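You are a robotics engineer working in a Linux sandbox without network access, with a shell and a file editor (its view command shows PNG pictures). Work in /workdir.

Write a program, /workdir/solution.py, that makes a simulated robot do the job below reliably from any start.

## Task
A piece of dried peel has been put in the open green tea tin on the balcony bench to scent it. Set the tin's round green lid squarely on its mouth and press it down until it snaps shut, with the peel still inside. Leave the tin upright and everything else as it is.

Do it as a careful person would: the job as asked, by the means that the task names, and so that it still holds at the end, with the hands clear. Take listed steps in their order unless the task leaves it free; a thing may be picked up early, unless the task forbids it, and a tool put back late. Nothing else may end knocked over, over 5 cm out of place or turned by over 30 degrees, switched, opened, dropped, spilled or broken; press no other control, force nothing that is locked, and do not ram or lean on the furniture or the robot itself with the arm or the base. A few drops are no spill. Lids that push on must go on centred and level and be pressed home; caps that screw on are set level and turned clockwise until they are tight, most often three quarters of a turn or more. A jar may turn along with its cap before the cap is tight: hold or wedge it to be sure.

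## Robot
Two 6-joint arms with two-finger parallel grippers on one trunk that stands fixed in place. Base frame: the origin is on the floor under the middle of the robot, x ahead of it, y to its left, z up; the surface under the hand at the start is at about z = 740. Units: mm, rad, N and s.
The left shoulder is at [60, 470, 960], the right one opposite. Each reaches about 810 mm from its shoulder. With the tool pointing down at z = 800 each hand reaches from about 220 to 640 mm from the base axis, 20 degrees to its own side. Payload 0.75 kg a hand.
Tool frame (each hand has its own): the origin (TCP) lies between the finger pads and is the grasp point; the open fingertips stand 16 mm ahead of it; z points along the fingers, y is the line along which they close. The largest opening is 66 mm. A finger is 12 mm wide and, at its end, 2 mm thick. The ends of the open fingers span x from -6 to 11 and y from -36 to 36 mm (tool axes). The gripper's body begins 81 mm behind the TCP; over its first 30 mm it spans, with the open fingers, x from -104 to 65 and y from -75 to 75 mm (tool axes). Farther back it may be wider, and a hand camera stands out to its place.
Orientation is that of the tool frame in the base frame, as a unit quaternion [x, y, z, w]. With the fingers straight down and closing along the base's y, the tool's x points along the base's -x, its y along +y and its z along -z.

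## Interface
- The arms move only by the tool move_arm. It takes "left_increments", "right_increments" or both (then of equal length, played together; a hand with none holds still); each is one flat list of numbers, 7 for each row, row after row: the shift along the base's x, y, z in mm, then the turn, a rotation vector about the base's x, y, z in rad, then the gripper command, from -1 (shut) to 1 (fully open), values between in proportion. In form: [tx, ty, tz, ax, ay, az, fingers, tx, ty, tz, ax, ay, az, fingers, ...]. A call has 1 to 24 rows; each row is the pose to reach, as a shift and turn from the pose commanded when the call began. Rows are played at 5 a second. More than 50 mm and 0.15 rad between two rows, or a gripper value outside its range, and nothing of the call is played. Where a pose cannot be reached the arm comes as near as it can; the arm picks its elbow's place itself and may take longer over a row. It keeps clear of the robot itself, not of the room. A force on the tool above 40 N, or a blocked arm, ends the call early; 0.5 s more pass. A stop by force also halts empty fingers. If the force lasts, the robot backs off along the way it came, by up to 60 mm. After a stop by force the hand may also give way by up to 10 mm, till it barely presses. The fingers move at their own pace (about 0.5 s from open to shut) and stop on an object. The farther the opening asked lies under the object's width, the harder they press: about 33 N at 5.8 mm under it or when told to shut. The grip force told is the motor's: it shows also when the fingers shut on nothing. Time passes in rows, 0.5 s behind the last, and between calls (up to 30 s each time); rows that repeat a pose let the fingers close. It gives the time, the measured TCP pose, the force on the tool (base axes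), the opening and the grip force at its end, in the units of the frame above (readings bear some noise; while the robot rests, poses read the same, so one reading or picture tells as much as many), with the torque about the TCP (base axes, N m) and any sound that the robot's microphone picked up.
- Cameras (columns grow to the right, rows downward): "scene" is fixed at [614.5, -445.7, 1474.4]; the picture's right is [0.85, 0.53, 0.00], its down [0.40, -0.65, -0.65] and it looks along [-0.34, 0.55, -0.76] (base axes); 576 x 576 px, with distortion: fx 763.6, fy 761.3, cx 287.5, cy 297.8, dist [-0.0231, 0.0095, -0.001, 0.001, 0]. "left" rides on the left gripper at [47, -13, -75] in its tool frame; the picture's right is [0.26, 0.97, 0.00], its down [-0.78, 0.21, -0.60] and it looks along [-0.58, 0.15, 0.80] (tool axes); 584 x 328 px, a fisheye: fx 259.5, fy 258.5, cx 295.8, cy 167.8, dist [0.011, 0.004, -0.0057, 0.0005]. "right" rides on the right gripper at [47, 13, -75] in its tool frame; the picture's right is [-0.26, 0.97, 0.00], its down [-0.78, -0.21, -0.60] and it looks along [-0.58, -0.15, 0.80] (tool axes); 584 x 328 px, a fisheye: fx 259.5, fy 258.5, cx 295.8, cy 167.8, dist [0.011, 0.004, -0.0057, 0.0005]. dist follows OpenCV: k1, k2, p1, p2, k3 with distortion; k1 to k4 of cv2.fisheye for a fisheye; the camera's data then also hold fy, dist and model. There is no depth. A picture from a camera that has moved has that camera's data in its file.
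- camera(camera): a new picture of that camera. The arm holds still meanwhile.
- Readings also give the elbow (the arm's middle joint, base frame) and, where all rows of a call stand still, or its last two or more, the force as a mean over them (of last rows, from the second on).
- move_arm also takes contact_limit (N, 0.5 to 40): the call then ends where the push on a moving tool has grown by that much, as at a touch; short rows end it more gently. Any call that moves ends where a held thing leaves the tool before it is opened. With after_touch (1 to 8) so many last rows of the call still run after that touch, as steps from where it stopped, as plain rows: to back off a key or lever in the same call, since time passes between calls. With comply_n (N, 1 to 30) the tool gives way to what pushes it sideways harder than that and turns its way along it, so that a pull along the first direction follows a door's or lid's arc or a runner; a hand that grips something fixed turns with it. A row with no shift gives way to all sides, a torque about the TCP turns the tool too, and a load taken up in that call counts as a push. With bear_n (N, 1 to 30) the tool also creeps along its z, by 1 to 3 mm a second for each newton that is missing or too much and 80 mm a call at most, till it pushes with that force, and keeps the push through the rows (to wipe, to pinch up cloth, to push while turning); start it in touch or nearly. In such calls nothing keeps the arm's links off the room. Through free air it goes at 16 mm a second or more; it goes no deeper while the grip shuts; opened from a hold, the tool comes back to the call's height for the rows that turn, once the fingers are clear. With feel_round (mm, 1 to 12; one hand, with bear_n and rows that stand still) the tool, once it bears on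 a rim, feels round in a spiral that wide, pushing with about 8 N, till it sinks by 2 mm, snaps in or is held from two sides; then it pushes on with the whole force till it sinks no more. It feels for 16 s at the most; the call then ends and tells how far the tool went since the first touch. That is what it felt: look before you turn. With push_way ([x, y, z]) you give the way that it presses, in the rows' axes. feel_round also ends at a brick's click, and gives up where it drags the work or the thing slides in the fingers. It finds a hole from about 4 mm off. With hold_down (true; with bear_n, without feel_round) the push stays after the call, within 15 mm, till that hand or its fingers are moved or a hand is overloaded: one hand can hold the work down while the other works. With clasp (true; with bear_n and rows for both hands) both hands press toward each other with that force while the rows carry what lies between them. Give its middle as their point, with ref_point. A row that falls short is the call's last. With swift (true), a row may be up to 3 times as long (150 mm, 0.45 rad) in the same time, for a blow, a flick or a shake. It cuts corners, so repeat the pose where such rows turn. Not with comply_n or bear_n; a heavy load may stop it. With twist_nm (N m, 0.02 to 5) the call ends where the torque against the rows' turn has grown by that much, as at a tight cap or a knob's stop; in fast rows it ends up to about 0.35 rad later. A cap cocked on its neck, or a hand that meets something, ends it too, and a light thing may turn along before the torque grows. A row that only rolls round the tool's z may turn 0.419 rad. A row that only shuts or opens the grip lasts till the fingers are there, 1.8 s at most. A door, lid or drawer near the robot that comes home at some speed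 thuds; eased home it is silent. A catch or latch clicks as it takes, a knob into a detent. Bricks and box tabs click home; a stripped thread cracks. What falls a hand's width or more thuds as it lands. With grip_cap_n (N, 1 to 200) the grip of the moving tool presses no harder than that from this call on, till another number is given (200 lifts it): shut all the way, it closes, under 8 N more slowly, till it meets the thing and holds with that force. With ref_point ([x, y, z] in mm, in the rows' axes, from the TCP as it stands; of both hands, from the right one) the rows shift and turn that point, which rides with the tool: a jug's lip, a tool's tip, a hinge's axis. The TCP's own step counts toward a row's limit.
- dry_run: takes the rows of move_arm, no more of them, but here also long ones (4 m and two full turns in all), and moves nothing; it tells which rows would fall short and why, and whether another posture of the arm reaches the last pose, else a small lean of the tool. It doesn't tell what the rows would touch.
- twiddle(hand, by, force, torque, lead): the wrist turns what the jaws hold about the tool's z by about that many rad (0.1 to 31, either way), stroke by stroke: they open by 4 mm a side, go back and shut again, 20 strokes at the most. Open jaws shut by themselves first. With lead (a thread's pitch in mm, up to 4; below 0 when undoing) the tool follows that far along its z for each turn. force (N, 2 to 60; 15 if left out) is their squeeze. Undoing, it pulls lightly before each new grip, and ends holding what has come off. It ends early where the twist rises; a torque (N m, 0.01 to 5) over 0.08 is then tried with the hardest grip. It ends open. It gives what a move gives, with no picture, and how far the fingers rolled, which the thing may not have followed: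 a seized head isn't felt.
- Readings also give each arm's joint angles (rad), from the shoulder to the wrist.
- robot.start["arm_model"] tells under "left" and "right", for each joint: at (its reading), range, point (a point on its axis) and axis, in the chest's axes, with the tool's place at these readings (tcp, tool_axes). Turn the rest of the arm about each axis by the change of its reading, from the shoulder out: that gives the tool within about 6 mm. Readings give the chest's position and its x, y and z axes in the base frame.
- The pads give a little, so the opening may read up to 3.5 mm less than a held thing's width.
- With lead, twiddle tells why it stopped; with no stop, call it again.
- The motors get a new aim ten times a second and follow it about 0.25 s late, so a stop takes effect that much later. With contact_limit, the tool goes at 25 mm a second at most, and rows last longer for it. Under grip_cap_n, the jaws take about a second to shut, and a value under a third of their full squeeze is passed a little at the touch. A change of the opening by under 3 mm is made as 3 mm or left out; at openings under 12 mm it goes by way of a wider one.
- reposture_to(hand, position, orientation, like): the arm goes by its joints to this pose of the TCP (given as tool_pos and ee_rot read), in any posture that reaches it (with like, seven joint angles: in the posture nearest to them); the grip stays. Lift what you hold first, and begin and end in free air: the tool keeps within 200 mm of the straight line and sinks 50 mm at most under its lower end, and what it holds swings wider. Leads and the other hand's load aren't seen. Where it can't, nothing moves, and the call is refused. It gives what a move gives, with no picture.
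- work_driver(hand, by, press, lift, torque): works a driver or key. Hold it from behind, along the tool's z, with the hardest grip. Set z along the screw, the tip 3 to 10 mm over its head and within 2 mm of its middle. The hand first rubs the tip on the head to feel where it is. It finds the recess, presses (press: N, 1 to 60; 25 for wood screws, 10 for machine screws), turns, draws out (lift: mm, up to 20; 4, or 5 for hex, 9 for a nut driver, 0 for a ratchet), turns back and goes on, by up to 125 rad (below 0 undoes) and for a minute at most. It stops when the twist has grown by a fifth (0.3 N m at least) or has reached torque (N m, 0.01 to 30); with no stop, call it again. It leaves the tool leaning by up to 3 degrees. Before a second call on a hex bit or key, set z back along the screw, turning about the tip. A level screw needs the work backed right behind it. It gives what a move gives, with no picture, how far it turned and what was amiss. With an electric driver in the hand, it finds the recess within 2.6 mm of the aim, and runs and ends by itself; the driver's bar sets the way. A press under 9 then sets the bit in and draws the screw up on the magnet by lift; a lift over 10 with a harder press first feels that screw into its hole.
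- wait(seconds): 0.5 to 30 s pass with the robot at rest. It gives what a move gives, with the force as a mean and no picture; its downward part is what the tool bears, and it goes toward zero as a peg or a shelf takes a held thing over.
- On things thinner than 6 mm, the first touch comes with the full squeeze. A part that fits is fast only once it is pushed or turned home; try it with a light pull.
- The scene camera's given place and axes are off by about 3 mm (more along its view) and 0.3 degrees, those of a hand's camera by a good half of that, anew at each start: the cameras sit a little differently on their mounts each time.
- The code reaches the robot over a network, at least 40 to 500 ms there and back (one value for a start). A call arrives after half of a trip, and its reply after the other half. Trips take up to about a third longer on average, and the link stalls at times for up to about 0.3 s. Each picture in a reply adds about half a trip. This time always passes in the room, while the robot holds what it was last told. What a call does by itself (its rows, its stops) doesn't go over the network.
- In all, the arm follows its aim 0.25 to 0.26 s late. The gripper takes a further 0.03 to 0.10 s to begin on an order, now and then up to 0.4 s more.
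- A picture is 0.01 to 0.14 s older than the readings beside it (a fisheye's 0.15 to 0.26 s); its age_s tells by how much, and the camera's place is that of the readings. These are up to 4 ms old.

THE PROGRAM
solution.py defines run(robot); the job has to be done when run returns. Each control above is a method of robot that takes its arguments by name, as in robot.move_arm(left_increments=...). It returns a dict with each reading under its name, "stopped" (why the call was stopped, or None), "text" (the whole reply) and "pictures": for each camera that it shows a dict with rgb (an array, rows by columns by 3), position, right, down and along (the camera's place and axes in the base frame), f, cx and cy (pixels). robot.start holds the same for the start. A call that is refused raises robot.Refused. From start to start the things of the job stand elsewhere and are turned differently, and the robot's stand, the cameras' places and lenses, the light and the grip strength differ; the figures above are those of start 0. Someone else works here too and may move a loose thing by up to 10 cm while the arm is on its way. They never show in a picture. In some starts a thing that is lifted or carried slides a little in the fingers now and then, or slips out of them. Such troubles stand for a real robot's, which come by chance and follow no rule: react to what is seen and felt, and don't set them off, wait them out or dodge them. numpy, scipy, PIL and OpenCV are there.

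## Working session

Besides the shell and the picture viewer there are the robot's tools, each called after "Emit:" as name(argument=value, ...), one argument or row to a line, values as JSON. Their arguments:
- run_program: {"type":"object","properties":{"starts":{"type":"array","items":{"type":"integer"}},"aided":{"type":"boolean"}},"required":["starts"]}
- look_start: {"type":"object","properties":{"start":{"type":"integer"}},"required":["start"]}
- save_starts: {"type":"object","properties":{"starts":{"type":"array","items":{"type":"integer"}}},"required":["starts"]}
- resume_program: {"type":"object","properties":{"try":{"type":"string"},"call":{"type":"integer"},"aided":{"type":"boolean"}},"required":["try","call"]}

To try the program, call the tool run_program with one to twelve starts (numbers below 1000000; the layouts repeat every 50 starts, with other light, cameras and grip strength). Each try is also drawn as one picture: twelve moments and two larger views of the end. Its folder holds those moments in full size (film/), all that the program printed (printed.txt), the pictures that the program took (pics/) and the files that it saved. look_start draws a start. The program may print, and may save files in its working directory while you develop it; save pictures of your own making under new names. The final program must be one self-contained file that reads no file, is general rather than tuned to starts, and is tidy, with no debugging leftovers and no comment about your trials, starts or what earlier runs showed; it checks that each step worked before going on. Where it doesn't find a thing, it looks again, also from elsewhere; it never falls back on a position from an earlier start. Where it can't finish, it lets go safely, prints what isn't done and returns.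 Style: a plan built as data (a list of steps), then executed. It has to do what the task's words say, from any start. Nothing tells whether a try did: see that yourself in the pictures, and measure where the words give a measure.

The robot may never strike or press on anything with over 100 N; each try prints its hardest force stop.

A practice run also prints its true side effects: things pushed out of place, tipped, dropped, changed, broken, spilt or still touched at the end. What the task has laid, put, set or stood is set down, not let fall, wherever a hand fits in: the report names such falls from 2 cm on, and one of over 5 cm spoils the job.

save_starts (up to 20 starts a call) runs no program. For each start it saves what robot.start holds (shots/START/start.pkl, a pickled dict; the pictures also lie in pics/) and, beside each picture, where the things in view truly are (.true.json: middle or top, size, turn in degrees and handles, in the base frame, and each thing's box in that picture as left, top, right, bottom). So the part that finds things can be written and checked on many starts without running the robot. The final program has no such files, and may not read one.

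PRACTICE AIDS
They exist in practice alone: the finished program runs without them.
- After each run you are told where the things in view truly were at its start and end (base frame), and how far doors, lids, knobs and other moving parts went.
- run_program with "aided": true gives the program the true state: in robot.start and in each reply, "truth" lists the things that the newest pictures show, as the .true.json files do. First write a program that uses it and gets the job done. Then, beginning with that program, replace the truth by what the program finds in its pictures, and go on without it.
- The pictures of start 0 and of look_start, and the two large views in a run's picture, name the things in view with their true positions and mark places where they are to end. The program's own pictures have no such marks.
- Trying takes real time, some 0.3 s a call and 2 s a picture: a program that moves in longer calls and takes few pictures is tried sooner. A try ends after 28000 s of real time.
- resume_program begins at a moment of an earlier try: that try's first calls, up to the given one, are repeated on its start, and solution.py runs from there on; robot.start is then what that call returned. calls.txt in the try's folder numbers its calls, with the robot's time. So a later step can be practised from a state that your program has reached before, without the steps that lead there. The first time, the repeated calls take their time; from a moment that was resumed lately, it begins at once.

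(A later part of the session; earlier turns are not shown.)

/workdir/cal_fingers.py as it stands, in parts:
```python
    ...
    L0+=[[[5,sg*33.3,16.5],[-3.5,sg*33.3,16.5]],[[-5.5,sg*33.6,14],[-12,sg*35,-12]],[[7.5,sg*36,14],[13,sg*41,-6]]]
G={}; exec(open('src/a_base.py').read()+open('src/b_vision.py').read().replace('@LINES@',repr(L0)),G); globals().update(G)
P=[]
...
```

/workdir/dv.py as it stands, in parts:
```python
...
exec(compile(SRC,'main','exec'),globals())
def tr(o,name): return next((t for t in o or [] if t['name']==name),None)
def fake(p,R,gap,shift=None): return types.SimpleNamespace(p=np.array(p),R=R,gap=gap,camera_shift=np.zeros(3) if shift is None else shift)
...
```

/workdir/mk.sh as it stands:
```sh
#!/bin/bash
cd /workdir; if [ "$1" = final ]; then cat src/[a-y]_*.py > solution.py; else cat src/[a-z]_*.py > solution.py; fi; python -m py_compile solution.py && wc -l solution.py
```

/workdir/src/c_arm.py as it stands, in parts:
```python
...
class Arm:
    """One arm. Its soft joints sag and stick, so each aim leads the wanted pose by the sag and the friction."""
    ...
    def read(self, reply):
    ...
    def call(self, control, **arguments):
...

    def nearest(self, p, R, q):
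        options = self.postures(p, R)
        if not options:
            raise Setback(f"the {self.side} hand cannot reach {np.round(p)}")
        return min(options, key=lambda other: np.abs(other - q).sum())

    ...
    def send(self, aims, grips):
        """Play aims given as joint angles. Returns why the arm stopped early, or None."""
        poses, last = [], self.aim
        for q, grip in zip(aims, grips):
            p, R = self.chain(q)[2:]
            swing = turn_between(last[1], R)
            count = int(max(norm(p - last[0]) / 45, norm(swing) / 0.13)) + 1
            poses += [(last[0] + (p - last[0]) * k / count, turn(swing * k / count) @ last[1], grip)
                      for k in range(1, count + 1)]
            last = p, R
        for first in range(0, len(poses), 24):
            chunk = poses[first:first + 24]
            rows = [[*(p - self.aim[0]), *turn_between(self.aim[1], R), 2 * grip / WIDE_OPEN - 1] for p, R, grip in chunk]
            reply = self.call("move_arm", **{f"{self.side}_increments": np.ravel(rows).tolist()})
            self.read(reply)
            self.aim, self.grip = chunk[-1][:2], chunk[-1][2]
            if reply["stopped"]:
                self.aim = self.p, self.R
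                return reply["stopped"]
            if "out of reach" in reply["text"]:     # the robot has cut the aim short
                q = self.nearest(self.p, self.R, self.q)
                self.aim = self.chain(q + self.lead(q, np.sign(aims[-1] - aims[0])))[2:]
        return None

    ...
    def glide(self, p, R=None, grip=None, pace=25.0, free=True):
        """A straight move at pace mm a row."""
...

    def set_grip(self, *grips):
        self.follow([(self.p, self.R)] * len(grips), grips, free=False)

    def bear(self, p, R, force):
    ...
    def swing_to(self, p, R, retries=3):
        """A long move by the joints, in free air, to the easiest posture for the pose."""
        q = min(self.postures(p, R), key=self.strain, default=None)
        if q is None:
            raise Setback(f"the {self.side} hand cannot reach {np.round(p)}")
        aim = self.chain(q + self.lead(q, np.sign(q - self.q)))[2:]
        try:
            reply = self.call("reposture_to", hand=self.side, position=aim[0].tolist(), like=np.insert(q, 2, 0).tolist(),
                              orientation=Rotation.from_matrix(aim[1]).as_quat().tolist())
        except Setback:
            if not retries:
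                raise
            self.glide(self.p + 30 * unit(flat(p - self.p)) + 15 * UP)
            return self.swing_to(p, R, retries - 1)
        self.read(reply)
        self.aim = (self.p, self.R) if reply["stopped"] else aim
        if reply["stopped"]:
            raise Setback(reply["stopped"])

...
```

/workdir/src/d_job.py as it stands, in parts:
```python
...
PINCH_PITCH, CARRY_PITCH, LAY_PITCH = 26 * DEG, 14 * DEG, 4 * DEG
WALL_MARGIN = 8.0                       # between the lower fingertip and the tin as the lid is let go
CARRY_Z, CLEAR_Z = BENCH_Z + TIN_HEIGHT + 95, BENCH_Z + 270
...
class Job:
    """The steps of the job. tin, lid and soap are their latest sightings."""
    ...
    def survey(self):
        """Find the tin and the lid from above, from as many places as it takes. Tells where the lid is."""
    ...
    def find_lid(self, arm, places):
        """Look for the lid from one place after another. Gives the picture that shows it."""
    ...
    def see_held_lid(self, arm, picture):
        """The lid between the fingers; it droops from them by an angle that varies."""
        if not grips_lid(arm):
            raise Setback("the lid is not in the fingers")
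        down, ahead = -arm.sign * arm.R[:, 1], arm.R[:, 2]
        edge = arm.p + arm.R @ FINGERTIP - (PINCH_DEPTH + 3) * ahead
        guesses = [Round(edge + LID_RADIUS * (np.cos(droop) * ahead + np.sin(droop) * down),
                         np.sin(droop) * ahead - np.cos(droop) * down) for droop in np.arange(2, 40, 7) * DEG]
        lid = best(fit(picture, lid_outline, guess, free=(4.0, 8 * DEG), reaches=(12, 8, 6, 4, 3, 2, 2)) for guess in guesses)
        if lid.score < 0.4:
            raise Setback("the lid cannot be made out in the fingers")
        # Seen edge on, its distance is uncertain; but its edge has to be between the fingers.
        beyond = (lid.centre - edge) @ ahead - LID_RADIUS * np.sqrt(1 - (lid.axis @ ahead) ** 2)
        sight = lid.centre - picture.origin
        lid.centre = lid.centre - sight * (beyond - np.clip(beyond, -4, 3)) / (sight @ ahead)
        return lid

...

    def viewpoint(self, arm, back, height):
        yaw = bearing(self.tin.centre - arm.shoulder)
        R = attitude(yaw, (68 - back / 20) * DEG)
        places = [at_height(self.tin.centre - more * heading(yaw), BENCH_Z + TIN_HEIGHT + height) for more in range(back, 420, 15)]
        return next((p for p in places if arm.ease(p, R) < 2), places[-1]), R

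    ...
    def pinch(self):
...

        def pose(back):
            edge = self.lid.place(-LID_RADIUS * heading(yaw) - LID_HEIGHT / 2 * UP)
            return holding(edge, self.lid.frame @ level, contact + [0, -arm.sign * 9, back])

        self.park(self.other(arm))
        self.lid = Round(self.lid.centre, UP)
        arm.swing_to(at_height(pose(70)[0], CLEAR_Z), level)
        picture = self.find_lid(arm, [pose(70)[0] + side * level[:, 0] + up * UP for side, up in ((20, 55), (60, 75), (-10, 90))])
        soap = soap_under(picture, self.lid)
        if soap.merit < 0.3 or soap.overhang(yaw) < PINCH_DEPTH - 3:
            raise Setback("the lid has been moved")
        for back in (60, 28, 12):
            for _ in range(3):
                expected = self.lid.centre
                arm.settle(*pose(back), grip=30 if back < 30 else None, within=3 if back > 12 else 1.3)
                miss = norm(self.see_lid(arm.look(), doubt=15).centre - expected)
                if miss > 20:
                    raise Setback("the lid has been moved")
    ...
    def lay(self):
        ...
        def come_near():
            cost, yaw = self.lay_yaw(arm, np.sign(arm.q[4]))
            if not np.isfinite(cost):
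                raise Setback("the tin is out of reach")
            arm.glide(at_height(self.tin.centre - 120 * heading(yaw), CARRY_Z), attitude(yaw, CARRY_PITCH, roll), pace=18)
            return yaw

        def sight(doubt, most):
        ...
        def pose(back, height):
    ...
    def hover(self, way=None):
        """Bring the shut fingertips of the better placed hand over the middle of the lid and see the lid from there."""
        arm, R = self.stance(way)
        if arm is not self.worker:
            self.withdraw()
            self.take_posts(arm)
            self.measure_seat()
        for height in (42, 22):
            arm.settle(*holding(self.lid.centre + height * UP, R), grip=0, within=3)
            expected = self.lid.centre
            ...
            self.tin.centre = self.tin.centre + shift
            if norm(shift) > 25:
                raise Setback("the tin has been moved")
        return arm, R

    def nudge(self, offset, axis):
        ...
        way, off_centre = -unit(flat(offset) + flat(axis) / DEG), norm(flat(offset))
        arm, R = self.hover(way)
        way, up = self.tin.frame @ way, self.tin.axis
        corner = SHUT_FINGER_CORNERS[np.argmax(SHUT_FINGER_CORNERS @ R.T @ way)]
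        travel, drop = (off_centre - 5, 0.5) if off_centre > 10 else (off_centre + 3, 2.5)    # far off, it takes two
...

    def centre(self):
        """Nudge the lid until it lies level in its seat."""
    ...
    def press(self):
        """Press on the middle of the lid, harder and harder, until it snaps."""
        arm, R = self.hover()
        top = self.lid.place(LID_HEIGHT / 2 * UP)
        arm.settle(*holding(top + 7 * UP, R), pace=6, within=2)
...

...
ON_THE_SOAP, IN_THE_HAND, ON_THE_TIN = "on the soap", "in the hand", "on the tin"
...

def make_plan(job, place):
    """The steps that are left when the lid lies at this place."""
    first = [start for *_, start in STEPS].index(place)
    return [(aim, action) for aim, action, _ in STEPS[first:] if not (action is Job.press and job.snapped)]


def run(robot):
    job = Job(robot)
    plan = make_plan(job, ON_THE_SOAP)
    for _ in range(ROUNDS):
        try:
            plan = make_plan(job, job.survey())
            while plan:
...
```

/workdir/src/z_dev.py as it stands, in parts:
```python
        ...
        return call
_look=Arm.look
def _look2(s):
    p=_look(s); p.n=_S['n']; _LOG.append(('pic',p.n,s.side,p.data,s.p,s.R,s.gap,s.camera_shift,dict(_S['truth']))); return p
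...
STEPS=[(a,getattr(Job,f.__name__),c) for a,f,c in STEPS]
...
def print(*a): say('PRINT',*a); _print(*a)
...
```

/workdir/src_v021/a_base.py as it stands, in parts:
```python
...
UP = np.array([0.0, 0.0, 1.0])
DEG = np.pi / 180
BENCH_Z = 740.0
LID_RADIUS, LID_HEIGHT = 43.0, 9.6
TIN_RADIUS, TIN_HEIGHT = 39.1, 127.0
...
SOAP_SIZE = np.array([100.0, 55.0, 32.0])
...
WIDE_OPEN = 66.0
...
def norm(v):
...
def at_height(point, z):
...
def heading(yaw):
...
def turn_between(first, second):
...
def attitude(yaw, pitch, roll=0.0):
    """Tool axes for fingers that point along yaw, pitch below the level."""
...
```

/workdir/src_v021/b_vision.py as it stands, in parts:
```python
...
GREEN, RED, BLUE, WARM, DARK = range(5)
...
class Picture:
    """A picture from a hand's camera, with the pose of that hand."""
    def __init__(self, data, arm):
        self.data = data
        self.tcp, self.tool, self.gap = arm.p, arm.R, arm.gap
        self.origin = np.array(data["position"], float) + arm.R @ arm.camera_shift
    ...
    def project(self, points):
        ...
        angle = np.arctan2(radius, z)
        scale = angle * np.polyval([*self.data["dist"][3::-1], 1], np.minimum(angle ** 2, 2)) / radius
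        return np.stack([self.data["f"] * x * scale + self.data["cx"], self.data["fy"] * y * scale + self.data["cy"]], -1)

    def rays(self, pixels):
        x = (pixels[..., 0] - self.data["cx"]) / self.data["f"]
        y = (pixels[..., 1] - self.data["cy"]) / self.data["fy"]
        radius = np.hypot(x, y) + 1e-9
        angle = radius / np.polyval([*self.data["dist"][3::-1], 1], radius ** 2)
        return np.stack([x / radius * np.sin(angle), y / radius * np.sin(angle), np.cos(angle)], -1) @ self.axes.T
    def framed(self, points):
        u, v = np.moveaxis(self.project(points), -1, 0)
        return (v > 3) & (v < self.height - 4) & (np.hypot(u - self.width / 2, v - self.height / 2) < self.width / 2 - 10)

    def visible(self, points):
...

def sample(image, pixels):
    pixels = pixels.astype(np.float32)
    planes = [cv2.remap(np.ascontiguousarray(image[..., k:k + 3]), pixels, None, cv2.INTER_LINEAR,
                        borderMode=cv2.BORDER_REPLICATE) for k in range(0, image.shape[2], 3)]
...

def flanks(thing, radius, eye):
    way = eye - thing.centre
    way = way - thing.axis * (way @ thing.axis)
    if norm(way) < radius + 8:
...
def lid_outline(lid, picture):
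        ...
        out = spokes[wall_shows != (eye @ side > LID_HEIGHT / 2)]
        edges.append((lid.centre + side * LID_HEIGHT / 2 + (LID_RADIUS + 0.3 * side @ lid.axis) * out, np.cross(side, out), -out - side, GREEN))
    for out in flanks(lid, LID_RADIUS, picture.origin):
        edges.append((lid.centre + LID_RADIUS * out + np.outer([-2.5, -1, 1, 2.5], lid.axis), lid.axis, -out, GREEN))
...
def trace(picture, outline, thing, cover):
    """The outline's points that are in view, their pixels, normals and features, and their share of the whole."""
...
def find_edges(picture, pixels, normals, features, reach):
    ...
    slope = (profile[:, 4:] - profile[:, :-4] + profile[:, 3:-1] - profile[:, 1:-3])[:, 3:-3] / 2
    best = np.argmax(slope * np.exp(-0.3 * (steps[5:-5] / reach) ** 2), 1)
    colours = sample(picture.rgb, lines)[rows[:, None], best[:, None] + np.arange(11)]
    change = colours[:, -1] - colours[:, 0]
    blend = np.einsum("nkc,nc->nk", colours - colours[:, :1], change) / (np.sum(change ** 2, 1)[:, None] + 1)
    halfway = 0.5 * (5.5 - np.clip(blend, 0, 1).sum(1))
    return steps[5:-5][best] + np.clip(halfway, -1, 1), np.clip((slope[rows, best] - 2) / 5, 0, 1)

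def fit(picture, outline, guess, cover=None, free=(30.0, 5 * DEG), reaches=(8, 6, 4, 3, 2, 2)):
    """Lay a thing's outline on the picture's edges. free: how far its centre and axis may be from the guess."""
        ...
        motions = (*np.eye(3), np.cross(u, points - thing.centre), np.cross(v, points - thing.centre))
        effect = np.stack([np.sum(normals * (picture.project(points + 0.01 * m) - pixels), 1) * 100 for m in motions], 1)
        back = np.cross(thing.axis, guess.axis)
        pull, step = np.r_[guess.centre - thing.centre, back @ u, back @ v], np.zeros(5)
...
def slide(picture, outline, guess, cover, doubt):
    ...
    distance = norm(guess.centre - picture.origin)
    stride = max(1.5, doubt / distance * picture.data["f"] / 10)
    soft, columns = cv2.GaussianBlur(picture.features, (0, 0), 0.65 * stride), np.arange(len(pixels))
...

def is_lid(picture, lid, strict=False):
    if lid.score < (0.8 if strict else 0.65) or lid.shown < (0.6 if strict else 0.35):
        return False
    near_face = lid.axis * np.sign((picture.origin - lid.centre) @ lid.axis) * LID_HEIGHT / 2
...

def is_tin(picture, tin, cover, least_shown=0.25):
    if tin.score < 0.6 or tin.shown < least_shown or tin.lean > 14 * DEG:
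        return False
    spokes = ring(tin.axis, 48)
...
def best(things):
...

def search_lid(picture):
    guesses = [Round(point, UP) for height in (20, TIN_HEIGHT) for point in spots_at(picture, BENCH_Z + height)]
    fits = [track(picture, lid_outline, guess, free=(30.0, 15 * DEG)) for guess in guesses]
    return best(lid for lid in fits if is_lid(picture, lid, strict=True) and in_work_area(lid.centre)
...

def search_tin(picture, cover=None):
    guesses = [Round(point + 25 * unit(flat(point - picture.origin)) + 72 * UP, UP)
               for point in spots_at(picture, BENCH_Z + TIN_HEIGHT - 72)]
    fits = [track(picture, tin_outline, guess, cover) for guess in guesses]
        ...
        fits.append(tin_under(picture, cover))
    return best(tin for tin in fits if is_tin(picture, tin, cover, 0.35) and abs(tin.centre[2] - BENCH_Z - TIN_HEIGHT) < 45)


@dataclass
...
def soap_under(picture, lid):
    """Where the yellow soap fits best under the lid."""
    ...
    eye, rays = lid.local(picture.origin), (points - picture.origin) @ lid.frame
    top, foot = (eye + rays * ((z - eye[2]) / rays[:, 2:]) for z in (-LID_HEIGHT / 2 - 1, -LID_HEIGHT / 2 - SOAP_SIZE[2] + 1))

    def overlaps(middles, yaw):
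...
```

```bash
cd /workdir && grep -h -A1 "None snap" runs/02[12]*/trace.txt | grep bear | sed -E 's/ +/ /g; s/\[[^]]*\] //; s/t=.*//' | tr '\n' ';'; python - <<'E'
def sub(p,pairs):
    s=open(p).read()
    for a,b in pairs:
        assert s.count(a)==1,(p,a,s.count(a)); s=s.replace(a,b)
    open(p,'w').write(s)
sub('src/b_vision.py',[
('''        return np.stack([self.data["f"] * x * scale + self.data["cx"], self.data["fy"] * y * scale + self.data["cy"]], -1)
''','''        return np.stack([x * scale, y * scale], -1) * self.focal + self.principal
'''),
('''        x = (pixels[..., 0] - self.data["cx"]) / self.data["f"]
        y = (pixels[..., 1] - self.data["cy"]) / self.data["fy"]
''','''        x, y = np.moveaxis((pixels - self.principal) / self.focal, -1, 0)
'''),
('''        self.data = data
''','''        self.focal, self.principal = np.array([data["f"], data["fy"]]), np.array([data["cx"], data["cy"]])
        self.fisheye = [*data["dist"][3::-1], 1]
'''),
('''np.polyval([*self.data["dist"][3::-1], 1], np.minimum''','''np.polyval(self.fisheye, np.minimum'''),
('''np.polyval([*self.data["dist"][3::-1], 1], radius''','''np.polyval(self.fisheye, radius'''),
('''picture.data["f"]''','''picture.focal[0]'''),
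('''        return (v > 3) & (v < self.height - 4) & (np.hypot(u - self.width / 2, v - self.height / 2) < self.width / 2 - 10)
''','''        in_circle = np.hypot(u - self.width / 2, v - self.height / 2) < self.width / 2 - 10
        return in_circle & (v > 3) & (v < self.height - 4)
'''),
('''        edges.append((lid.centre + side * LID_HEIGHT / 2 + (LID_RADIUS + 0.3 * side @ lid.axis) * out, np.cross(side, out), -out - side, GREEN))
''','''        points = lid.centre + side * LID_HEIGHT / 2 + (LID_RADIUS + 0.3 * side @ lid.axis) * out
        edges.append((points, np.cross(side, out), -out - side, GREEN))
'''),
('''        effect = np.stack([np.sum(normals * (picture.project(points + 0.01 * m) - pixels), 1) * 100 for m in motions], 1)
''','''        effect = np.stack([np.sum(normals * (picture.project(points + m / 100) - pixels), 1) for m in motions], 1) * 100
'''),
('''    return best(tin for tin in fits if is_tin(picture, tin, cover, 0.35) and abs(tin.centre[2] - BENCH_Z - TIN_HEIGHT) < 45)
''','''    return best(tin for tin in fits
                if is_tin(picture, tin, cover, 0.35) and abs(tin.centre[2] - BENCH_Z - TIN_HEIGHT) < 45)
'''),
('''    top, foot = (eye + rays * ((z - eye[2]) / rays[:, 2:]) for z in (-LID_HEIGHT / 2 - 1, -LID_HEIGHT / 2 - SOAP_SIZE[2] + 1))
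''','''    top, foot = (eye - rays * (LID_HEIGHT / 2 + depth + eye[2]) / rays[:, 2:] for depth in (1, SOAP_SIZE[2] - 1))
'''),
('''    best = np.argmax(slope * np.exp(-0.3 * (steps[5:-5] / reach) ** 2), 1)
    colours = sample(picture.rgb, lines)[rows[:, None], best[:, None] + np.arange(11)]
''','''    peak = np.argmax(slope * np.exp(-0.3 * (steps[5:-5] / reach) ** 2), 1)
    colours = sample(picture.rgb, lines)[rows[:, None], peak[:, None] + np.arange(11)]
'''),
('''steps[5:-5][best] + np.clip(halfway, -1, 1), np.clip((slope[rows, best] - 2)''','''steps[5:-5][peak] + np.clip(halfway, -1, 1), np.clip((slope[rows, peak] - 2)'''),
('''def sample(image, pixels):
''','''def sample(image, pixels):
    """The image's values at a grid of pixels."""
'''),
('''def flanks(thing, radius, eye):
''','''def flanks(thing, radius, eye):
    """The directions from the axis in which the eye's rays graze the thing's wall."""
'''),
('''def is_lid(picture, lid, strict=False):
''','''def is_lid(picture, lid, strict=False):
    """A good fit with a green face; strict, for a search, also asks for the lid's own plain green."""
'''),
('''def is_tin(picture, tin, cover, least_shown=0.25):
''','''def is_tin(picture, tin, cover, least_shown=0.25):
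    """A good, upright fit with a green label between cream bands."""
'''),
('''def search_lid(picture):
''','''def search_lid(picture):
    """The lid anywhere in the picture, low on the bench or on the tin, or None."""
'''),
('''def search_tin(picture, cover=None):
''','''def search_tin(picture, cover=None):
    """The tin anywhere in the picture, or None. cover is a lid that may hide a part of it."""
'''),
])
sub('src/c_arm.py',[
('''            rows = [[*(p - self.aim[0]), *turn_between(self.aim[1], R), 2 * grip / WIDE_OPEN - 1] for p, R, grip in chunk]
''','''            rows = [[*(p - self.aim[0]), *turn_between(self.aim[1], R), 2 * grip / WIDE_OPEN - 1]
                    for p, R, grip in chunk]
'''),
('''            reply = self.call("reposture_to", hand=self.side, position=aim[0].tolist(), like=np.insert(q, 2, 0).tolist(),
                              orientation=Rotation.from_matrix(aim[1]).as_quat().tolist())
''','''            reply = self.call("reposture_to", hand=self.side, position=aim[0].tolist(),
                              orientation=Rotation.from_matrix(aim[1]).as_quat().tolist(),
                              like=np.insert(q, 2, 0).tolist())
'''),
('''    def nearest(self, p, R, q):
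''','''    def nearest(self, p, R, q):
        """Of the joint angles that give this pose, those nearest to q."""
'''),
('''    def set_grip(self, *grips):
''','''    def set_grip(self, *grips):
        """Stand still while the fingers go through these openings, one a row."""
'''),
])
sub('src/d_job.py',[
('''        lid = best(fit(picture, lid_outline, guess, free=(4.0, 8 * DEG), reaches=(12, 8, 6, 4, 3, 2, 2)) for guess in guesses)
''','''        lid = best(fit(picture, lid_outline, guess, free=(4.0, 8 * DEG), reaches=(12, 8, 6, 4, 3, 2, 2))
                   for guess in guesses)
'''),
('''    def viewpoint(self, arm, back, height):
''','''    def viewpoint(self, arm, back, height):
        """A pose with a good view of the tin's mouth, at least this far back from it and this high over it."""
'''),
('''        places = [at_height(self.tin.centre - more * heading(yaw), BENCH_Z + TIN_HEIGHT + height) for more in range(back, 420, 15)]
''','''        over = at_height(self.tin.centre, BENCH_Z + TIN_HEIGHT + height)
        places = [over - distance * heading(yaw) for distance in range(back, 420, 15)]
'''),
('''        picture = self.find_lid(arm, [pose(70)[0] + side * level[:, 0] + up * UP for side, up in ((20, 55), (60, 75), (-10, 90))])
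        soap = soap_under(picture, self.lid)
''','''        lookouts = [pose(70)[0] + side * level[:, 0] + up * UP for side, up in ((20, 55), (60, 75), (-10, 90))]
        soap = soap_under(self.find_lid(arm, lookouts), self.lid)
'''),
('''            arm.glide(at_height(self.tin.centre - 120 * heading(yaw), CARRY_Z), attitude(yaw, CARRY_PITCH, roll), pace=18)
''','''            before_tin = at_height(self.tin.centre - 120 * heading(yaw), CARRY_Z)
            arm.glide(before_tin, attitude(yaw, CARRY_PITCH, roll), pace=18)
'''),
('''        arm, R = self.hover(way)
''','''        arm, R = self.hover(way)
        arm.heard = self.watcher.heard = ""     # a lid that is moved has to snap anew
'''),
('''        arm, R = self.hover()
''','''        if self.snapped:
            return
        arm, R = self.hover()
'''),
('''def make_plan(job, place):''','''def make_plan(place):'''),
(''' for aim, action, _ in STEPS[first:] if not (action is Job.press and job.snapped)]''',''' for aim, action, _ in STEPS[first:]]'''),
('''make_plan(job, ON_THE_SOAP)''','''make_plan(ON_THE_SOAP)'''),
('''make_plan(job, job.survey())''','''make_plan(job.survey())'''),
])
E
sed -i 's/p.data\[.rgb.\]/p.raw/' dv.py; python - <<'E'
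import re
s=open('/workdir/dv.py').read()
s=s.replace("def tr(o,name)","_pi=Picture.__init__\ndef _pi2(s,d,a): _pi(s,d,a); s.data=d; s.raw=d['rgb']\nPicture.__init__=_pi2\ndef tr(o,name)")
open('/workdir/dv.py','w').write(s)
s=open('/workdir/src/z_dev.py').read()
s=s.replace("_look=Arm.look\n","_pi=Picture.__init__\ndef _pi2(s,d,a): _pi(s,d,a); s.data=d\nPicture.__init__=_pi2\n_look=Arm.look\n")
open('/workdir/src/z_dev.py','w').write(s)
E
echo; sed -n '/^class Job/,$p' src/d_job.py | sed -n '/def pinch(self)/,/def take_posts/p'
```

```text
 bear -32.0 [-12.2 -7. 22.5] ; bear -28.0 [-1.4 -0.3 24.1] ; bear -28.0 [-10.7 -8.5 19.5] ; bear -28.0 [-8.6 -8. 19.9] ; bear -20.0 [-6.9 -7. 12.9] ; bear -24.0 [-6.6 -6.9 16.5] ; bear -28.0 [-8.1 -7.2 20.3] ; bear -32.0 [-10.2 -9.4 23.3] ; bear -16.0 [ 5.2 3.7 13.3] ; bear -24.0 [ 8.6 3.6 20.7] ; bear -20.0 [-6.9 -8. 14.2] ; bear -32.0 [-3.7 -4.6 24.6] ; bear -28.0 [-10.6 -9. 17.9] ; bear -24.0 [-10.1 -9.9 15.8] ; bear -28.0 [-5.6 -5.8 19.4] ;
    def pinch(self):
        """Take the lid by its overhang, one finger over it and one under it, and lift it."""
        arm, yaw = self.pinch_way()
        level, contact = attitude(yaw, PINCH_PITCH, arm.sign * np.pi / 2), FINGERTIP - [0, 0, PINCH_DEPTH]

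        def pose(back):
            edge = self.lid.place(-LID_RADIUS * heading(yaw) - LID_HEIGHT / 2 * UP)
            return holding(edge, self.lid.frame @ level, contact + [0, -arm.sign * 9, back])

        self.park(self.other(arm))
        self.lid = Round(self.lid.centre, UP)
        arm.swing_to(at_height(pose(70)[0], CLEAR_Z), level)
        lookouts = [pose(70)[0] + side * level[:, 0] + up * UP for side, up in ((20, 55), (60, 75), (-10, 90))]
        soap = soap_under(self.find_lid(arm, lookouts), self.lid)
        if soap.merit < 0.3 or soap.overhang(yaw) < PINCH_DEPTH - 3:
            raise Setback("the lid has been moved")
        for back in (60, 28, 12):
            for _ in range(3):
                expected = self.lid.centre
                arm.settle(*pose(back), grip=30 if back < 30 else None, within=3 if back > 12 else 1.3)
                miss = norm(self.see_lid(arm.look(), doubt=15).centre - expected)
                if miss > 20:
                    raise Setback("the lid has been moved")
                if miss < 3 + back / 6:
                    break
        arm.settle(*pose(0), pace=4)
        expected = self.lid.centre
        if norm(self.see_lid(arm.look(), doubt=10).centre - expected) > 10:
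            raise Setback("the lid has been moved")
        if norm(pose(0)[0] - arm.p) > 2:
            arm.settle(*pose(0), pace=4)
        arm.set_grip(22, 16)
        edge, frame = arm.p + arm.R @ contact, self.lid.frame
        rises = ((4, 23, 16), (8, 20, 16), (11, 17, 12.5), (14, 14, 9), (16, 14, 0), (18, 14, 0), (24, 14, 0))
        self.lift = [holding(edge + rise * UP, frame @ attitude(yaw, pitch * DEG, arm.sign * np.pi / 2), contact)
                     for rise, pitch, _ in rises]
        self.carrier = arm
        arm.follow(self.lift, [grip for *_, grip in rises], free=False)
        arm.glide(at_height(arm.p + 15 * unit(arm.p - self.tin.centre), CARRY_Z), pace=15)
        self.see_held_lid(arm, arm.look())

    def lay(self):
        """Lay the lid on the mouth with the lower fingertip just outside the tin, and let go."""
        arm = self.carrier
        roll, tip = arm.sign * np.pi / 2, FINGERTIP - [0, arm.sign * 4, 0]

        def come_near():
            cost, yaw = self.lay_yaw(arm, np.sign(arm.q[4]))
            if not np.isfinite(cost):
                raise Setback("the tin is out of reach")
            before_tin = at_height(self.tin.centre - 120 * heading(yaw), CARRY_Z)
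            arm.glide(before_tin, attitude(yaw, CARRY_PITCH, roll), pace=18)
            return yaw

        def sight(doubt, most):
            picture = arm.look()
            lid, before = self.see_held_lid(arm, picture), self.tin.centre
            miss = norm(self.see_tin(picture, lid, doubt).centre - before)
            if miss > most:
                raise Setback("the tin has been moved")
            return (lid.centre - arm.p) @ arm.R, lid.axis @ arm.R, miss

        def pose(back, height):
            R = self.tin.frame @ attitude(yaw, LAY_PITCH, roll)
            lid, axis = (R @ (centre - tip)) @ self.tin.frame, (R @ normal) @ self.tin.frame
            off_centre = TIN_RADIUS + WALL_MARGIN - lid @ ahead
            lowest = lid[2] - LID_HEIGHT / 2 - (axis @ ahead) * np.clip(34 - 1.2 * off_centre, 15, 43)
            spot = -(TIN_RADIUS + WALL_MARGIN + back) * ahead - (lid @ aside) * aside + (height - lowest) * UP
            return holding(self.tin.place(spot), R, tip)

        self.tin = Round(self.tin.centre, UP)
        for _ in range(3):
            yaw = come_near()
            centre, normal, miss = sight(45, np.inf)
            if miss < 45:
                break
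        ahead, aside = heading(yaw), heading(yaw + np.pi / 2)
        for back, height in ((15, 48), (3, 24), (0, 9)):
            for _ in range(3):
                arm.settle(*pose(back, height), within=1.3 + height / 15)
                centre, normal, miss = sight(15, 20)
                if miss < 1.5 + height / 5:
                    break
        arm.glide(*pose(0, -1), pace=3, free=False)
        self.let_go(arm, ahead)

    def let_go(self, arm, ahead):
        """Open, and sink the lower finger beside the tin till the lid is off it; only then draw it out."""
        arm.set_grip(9, 12.5, 16, 20, 25, 32, 40, 48, 57, WIDE_OPEN)
        self.carrier = None
        low_tip, R = FINGERTIP - [0, arm.sign * WIDE_OPEN / 2, 0], arm.R
        for _ in range(4):
            spot = self.tin.local(arm.p + arm.R @ low_tip)
            if spot[2] > -8:
                arm.glide(*holding(self.tin.place(flat(spot) - 12 * UP), R, low_tip), pace=4, free=False)
                spot = self.tin.local(arm.p + arm.R @ low_tip)
            if spot[2] < -6:
                break
            arm.glide(arm.p - 6 * ahead + 2 * UP, R, pace=3, free=False)    # the fingertip stands on the rim
        arm.glide(*holding(self.tin.place(flat(spot) - 2 * ahead - 27 * UP), R, low_tip), pace=4, free=False)
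        arm.glide(arm.p - 45 * ahead, pace=6, free=False)
        self.lid = Round(self.tin.place(-18 * ahead + 2 * UP), self.tin.frame @ unit(UP - 0.2 * ahead))
        if norm(self.see_lid(arm.look()).centre - self.tin.centre) > 45:
            raise Setback("the lid has not stayed on the tin")
        arm.glide(arm.p - 30 * ahead + 40 * UP)
        arm.glide(at_height(arm.p - 20 * ahead, CLEAR_Z))

    def take_posts(self, worker=None):
```

```bash
cd /workdir && cat > t_margin.py <<'E'
import glob,re,sys,numpy as np
S={}
def add(k,v,r): S.setdefault(k,[]).append((round(float(v),2),r))
for f in sorted(sum((glob.glob(f'runs/{a}_*/trace.txt') for a in sys.argv[1:]),[])):
    r=f.split('/')[1].replace('start',''); step=None; last={}; i=0
    for l in open(f):
        if l.startswith('> '):
            n=l.split()[1]
            if n in('pinch','lay','hover','let_go','centre','survey'): step=n; i=0
        if l.startswith('    hover'): step='seat'
        if 'settle missed' in l: add('settle over',float(l.split()[2]),r)
        m=re.match(r'\s+held \d+ .* s([\d.]+) v([\d.]+) gap ([\d.]+)',l)
        if m: add('-held score',-float(m[1]),r); add('-gap',-float(m[3]),r); add('gap',float(m[3]),r)
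        m=re.match(r'\s+see_(lid|tin) \(.*\) R\(\[([^\]]*)\] ax\[([^\]]*)\] s([\d.]+) v([\d.]+)',l)
        if m:
            c=np.array(m[2].split(),float); k=m[1]
            add(f'-{step} {k} score',-float(m[4]),r); add(f'-{step} {k} shown',-float(m[5]),r)
            if k=='tin': add('tin lean',np.hypot(*map(float,m[3].split())),r)
            if k in last and (step=='hover' or step in('pinch','lay') and i): add(f'{step} miss {min(i,2)}',np.linalg.norm(c-last[k]),r)
            last[k]=c; i+=1
for k,v in sorted(S.items()): v.sort(reverse=True); print(k,len(v),'median',v[len(v)//2][0],'worst',v[:3])
E
python t_margin.py 019 021 022
```

```text
-centre lid score 62 median -0.94 worst [(-0.85, '019_16'), (-0.86, '021_27'), (-0.86, '019_19')]
-centre lid shown 62 median -1.0 worst [(-0.69, '019_19'), (-0.71, '022_33'), (-0.71, '019_18')]
-centre tin score 62 median -0.95 worst [(-0.85, '022_31'), (-0.85, '019_5'), (-0.87, '021_26')]
-centre tin shown 62 median -0.6 worst [(-0.41, '021_27'), (-0.43, '019_22'), (-0.44, '021_23')]
-gap 141 median -7.5 worst [(-5.7, '022_34'), (-5.9, '022_34'), (-5.9, '022_34')]
-held score 141 median -0.91 worst [(-0.69, '022_34'), (-0.79, '022_35'), (-0.82, '022_33')]
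-hover lid score 192 median -0.97 worst [(-0.79, '019_16'), (-0.8, '019_16'), (-0.82, '022_35')]
-hover lid shown 192 median -0.65 worst [(-0.56, '019_15'), (-0.57, '022_31'), (-0.57, '021_30')]
-hover tin score 8 median -0.94 worst [(-0.89, '021_25'), (-0.89, '019_5'), (-0.9, '021_25')]
-hover tin shown 8 median -0.68 worst [(-0.59, '021_25'), (-0.63, '021_25'), (-0.63, '021_25')]
-lay tin score 107 median -0.86 worst [(-0.75, '022_33'), (-0.76, '022_36'), (-0.76, '021_30')]
-lay tin shown 107 median -0.84 worst [(-0.53, '022_31'), (-0.56, '022_32'), (-0.58, '021_21')]
-let_go lid score 25 median -0.96 worst [(-0.9, '021_23'), (-0.93, '022_33'), (-0.93, '019_19')]
-let_go lid shown 25 median -1.0 worst [(-0.86, '019_5'), (-0.89, '021_25'), (-0.92, '022_35')]
-pinch lid score 149 median -1.0 worst [(-0.78, '022_32'), (-0.92, '019_18'), (-0.93, '019_21')]
-pinch lid shown 149 median -0.85 worst [(-0.41, '019_15'), (-0.45, '019_17'), (-0.46, '019_5')]
-seat lid score 170 median -1.0 worst [(-0.88, '021_27'), (-0.89, '019_21'), (-0.89, '019_15')]
-seat lid shown 170 median -1.0 worst [(-0.9, '019_19'), (-0.96, '019_16'), (-0.97, '019_5')]
-seat tin score 170 median -0.96 worst [(-0.87, '021_25'), (-0.89, '022_31'), (-0.89, '021_25')]
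-seat tin shown 170 median -0.58 worst [(-0.45, '019_19'), (-0.49, '022_36'), (-0.49, '022_33')]
gap 141 median 7.5 worst [(8.6, '022_32'), (8.6, '022_32'), (8.6, '022_32')]
hover miss 0 92 median 6.96 worst [(17.9, '021_23'), (16.22, '021_23'), (14.69, '021_23')]
hover miss 1 92 median 1.48 worst [(20.22, '019_5'), (17.68, '021_25'), (12.62, '021_25')]
hover miss 2 16 median 11.1 worst [(39.98, '019_5'), (37.61, '021_25'), (34.82, '021_25')]
lay miss 1 26 median 3.41 worst [(9.58, '022_32'), (9.24, '021_21'), (8.88, '022_31')]
lay miss 2 55 median 1.17 worst [(4.54, '022_36'), (4.21, '019_20'), (4.11, '021_25')]
pinch miss 1 28 median 6.53 worst [(34.56, '019_17'), (28.77, '019_15'), (26.61, '019_21')]
pinch miss 2 93 median 1.25 worst [(10.99, '022_32'), (8.78, '019_21'), (7.44, '019_20')]
tin lean 347 median 2.56 worst [(7.43, '021_26'), (7.27, '021_26'), (7.22, '022_32')]
```

```bash
cd /workdir && python - <<'E'
def sub(p,pairs):
    s=open(p).read()
    for a,b in pairs:
        assert s.count(a)==1,(p,a,s.count(a)); s=s.replace(a,b)
    open(p,'w').write(s)
sub('src/d_job.py',[
("                if miss > 20:\n","                if miss > 15 + back / 3:\n"),
("sight(15, 20)","sight(15, 15 + height / 3)"),
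("            if norm(shift) > 25:\n","            if norm(shift) > 12 + height / 2:\n"),
('''        rises = ((4, 23, 16), (8, 20, 16), (11, 17, 12.5), (14, 14, 9), (16, 14, 0), (18, 14, 0), (24, 14, 0))
''',''),
("for rise, pitch, _ in rises]","for rise, pitch, _ in LIFT]"),
("[grip for *_, grip in rises]","[grip for *_, grip in LIFT]"),
("WALL_MARGIN = 8.0 ",'''# The lower finger raises the lid's edge while the hand levels and shuts: rise, pitch in degrees, opening.
LIFT = ((4, 23, 16), (8, 20, 16), (11, 17, 12.5), (14, 14, 9), (16, 14, 0), (18, 14, 0), (24, 14, 0))
WALL_MARGIN = 8.0 '''),
])
E
./mk.sh
```

```text
1162 solution.py
```

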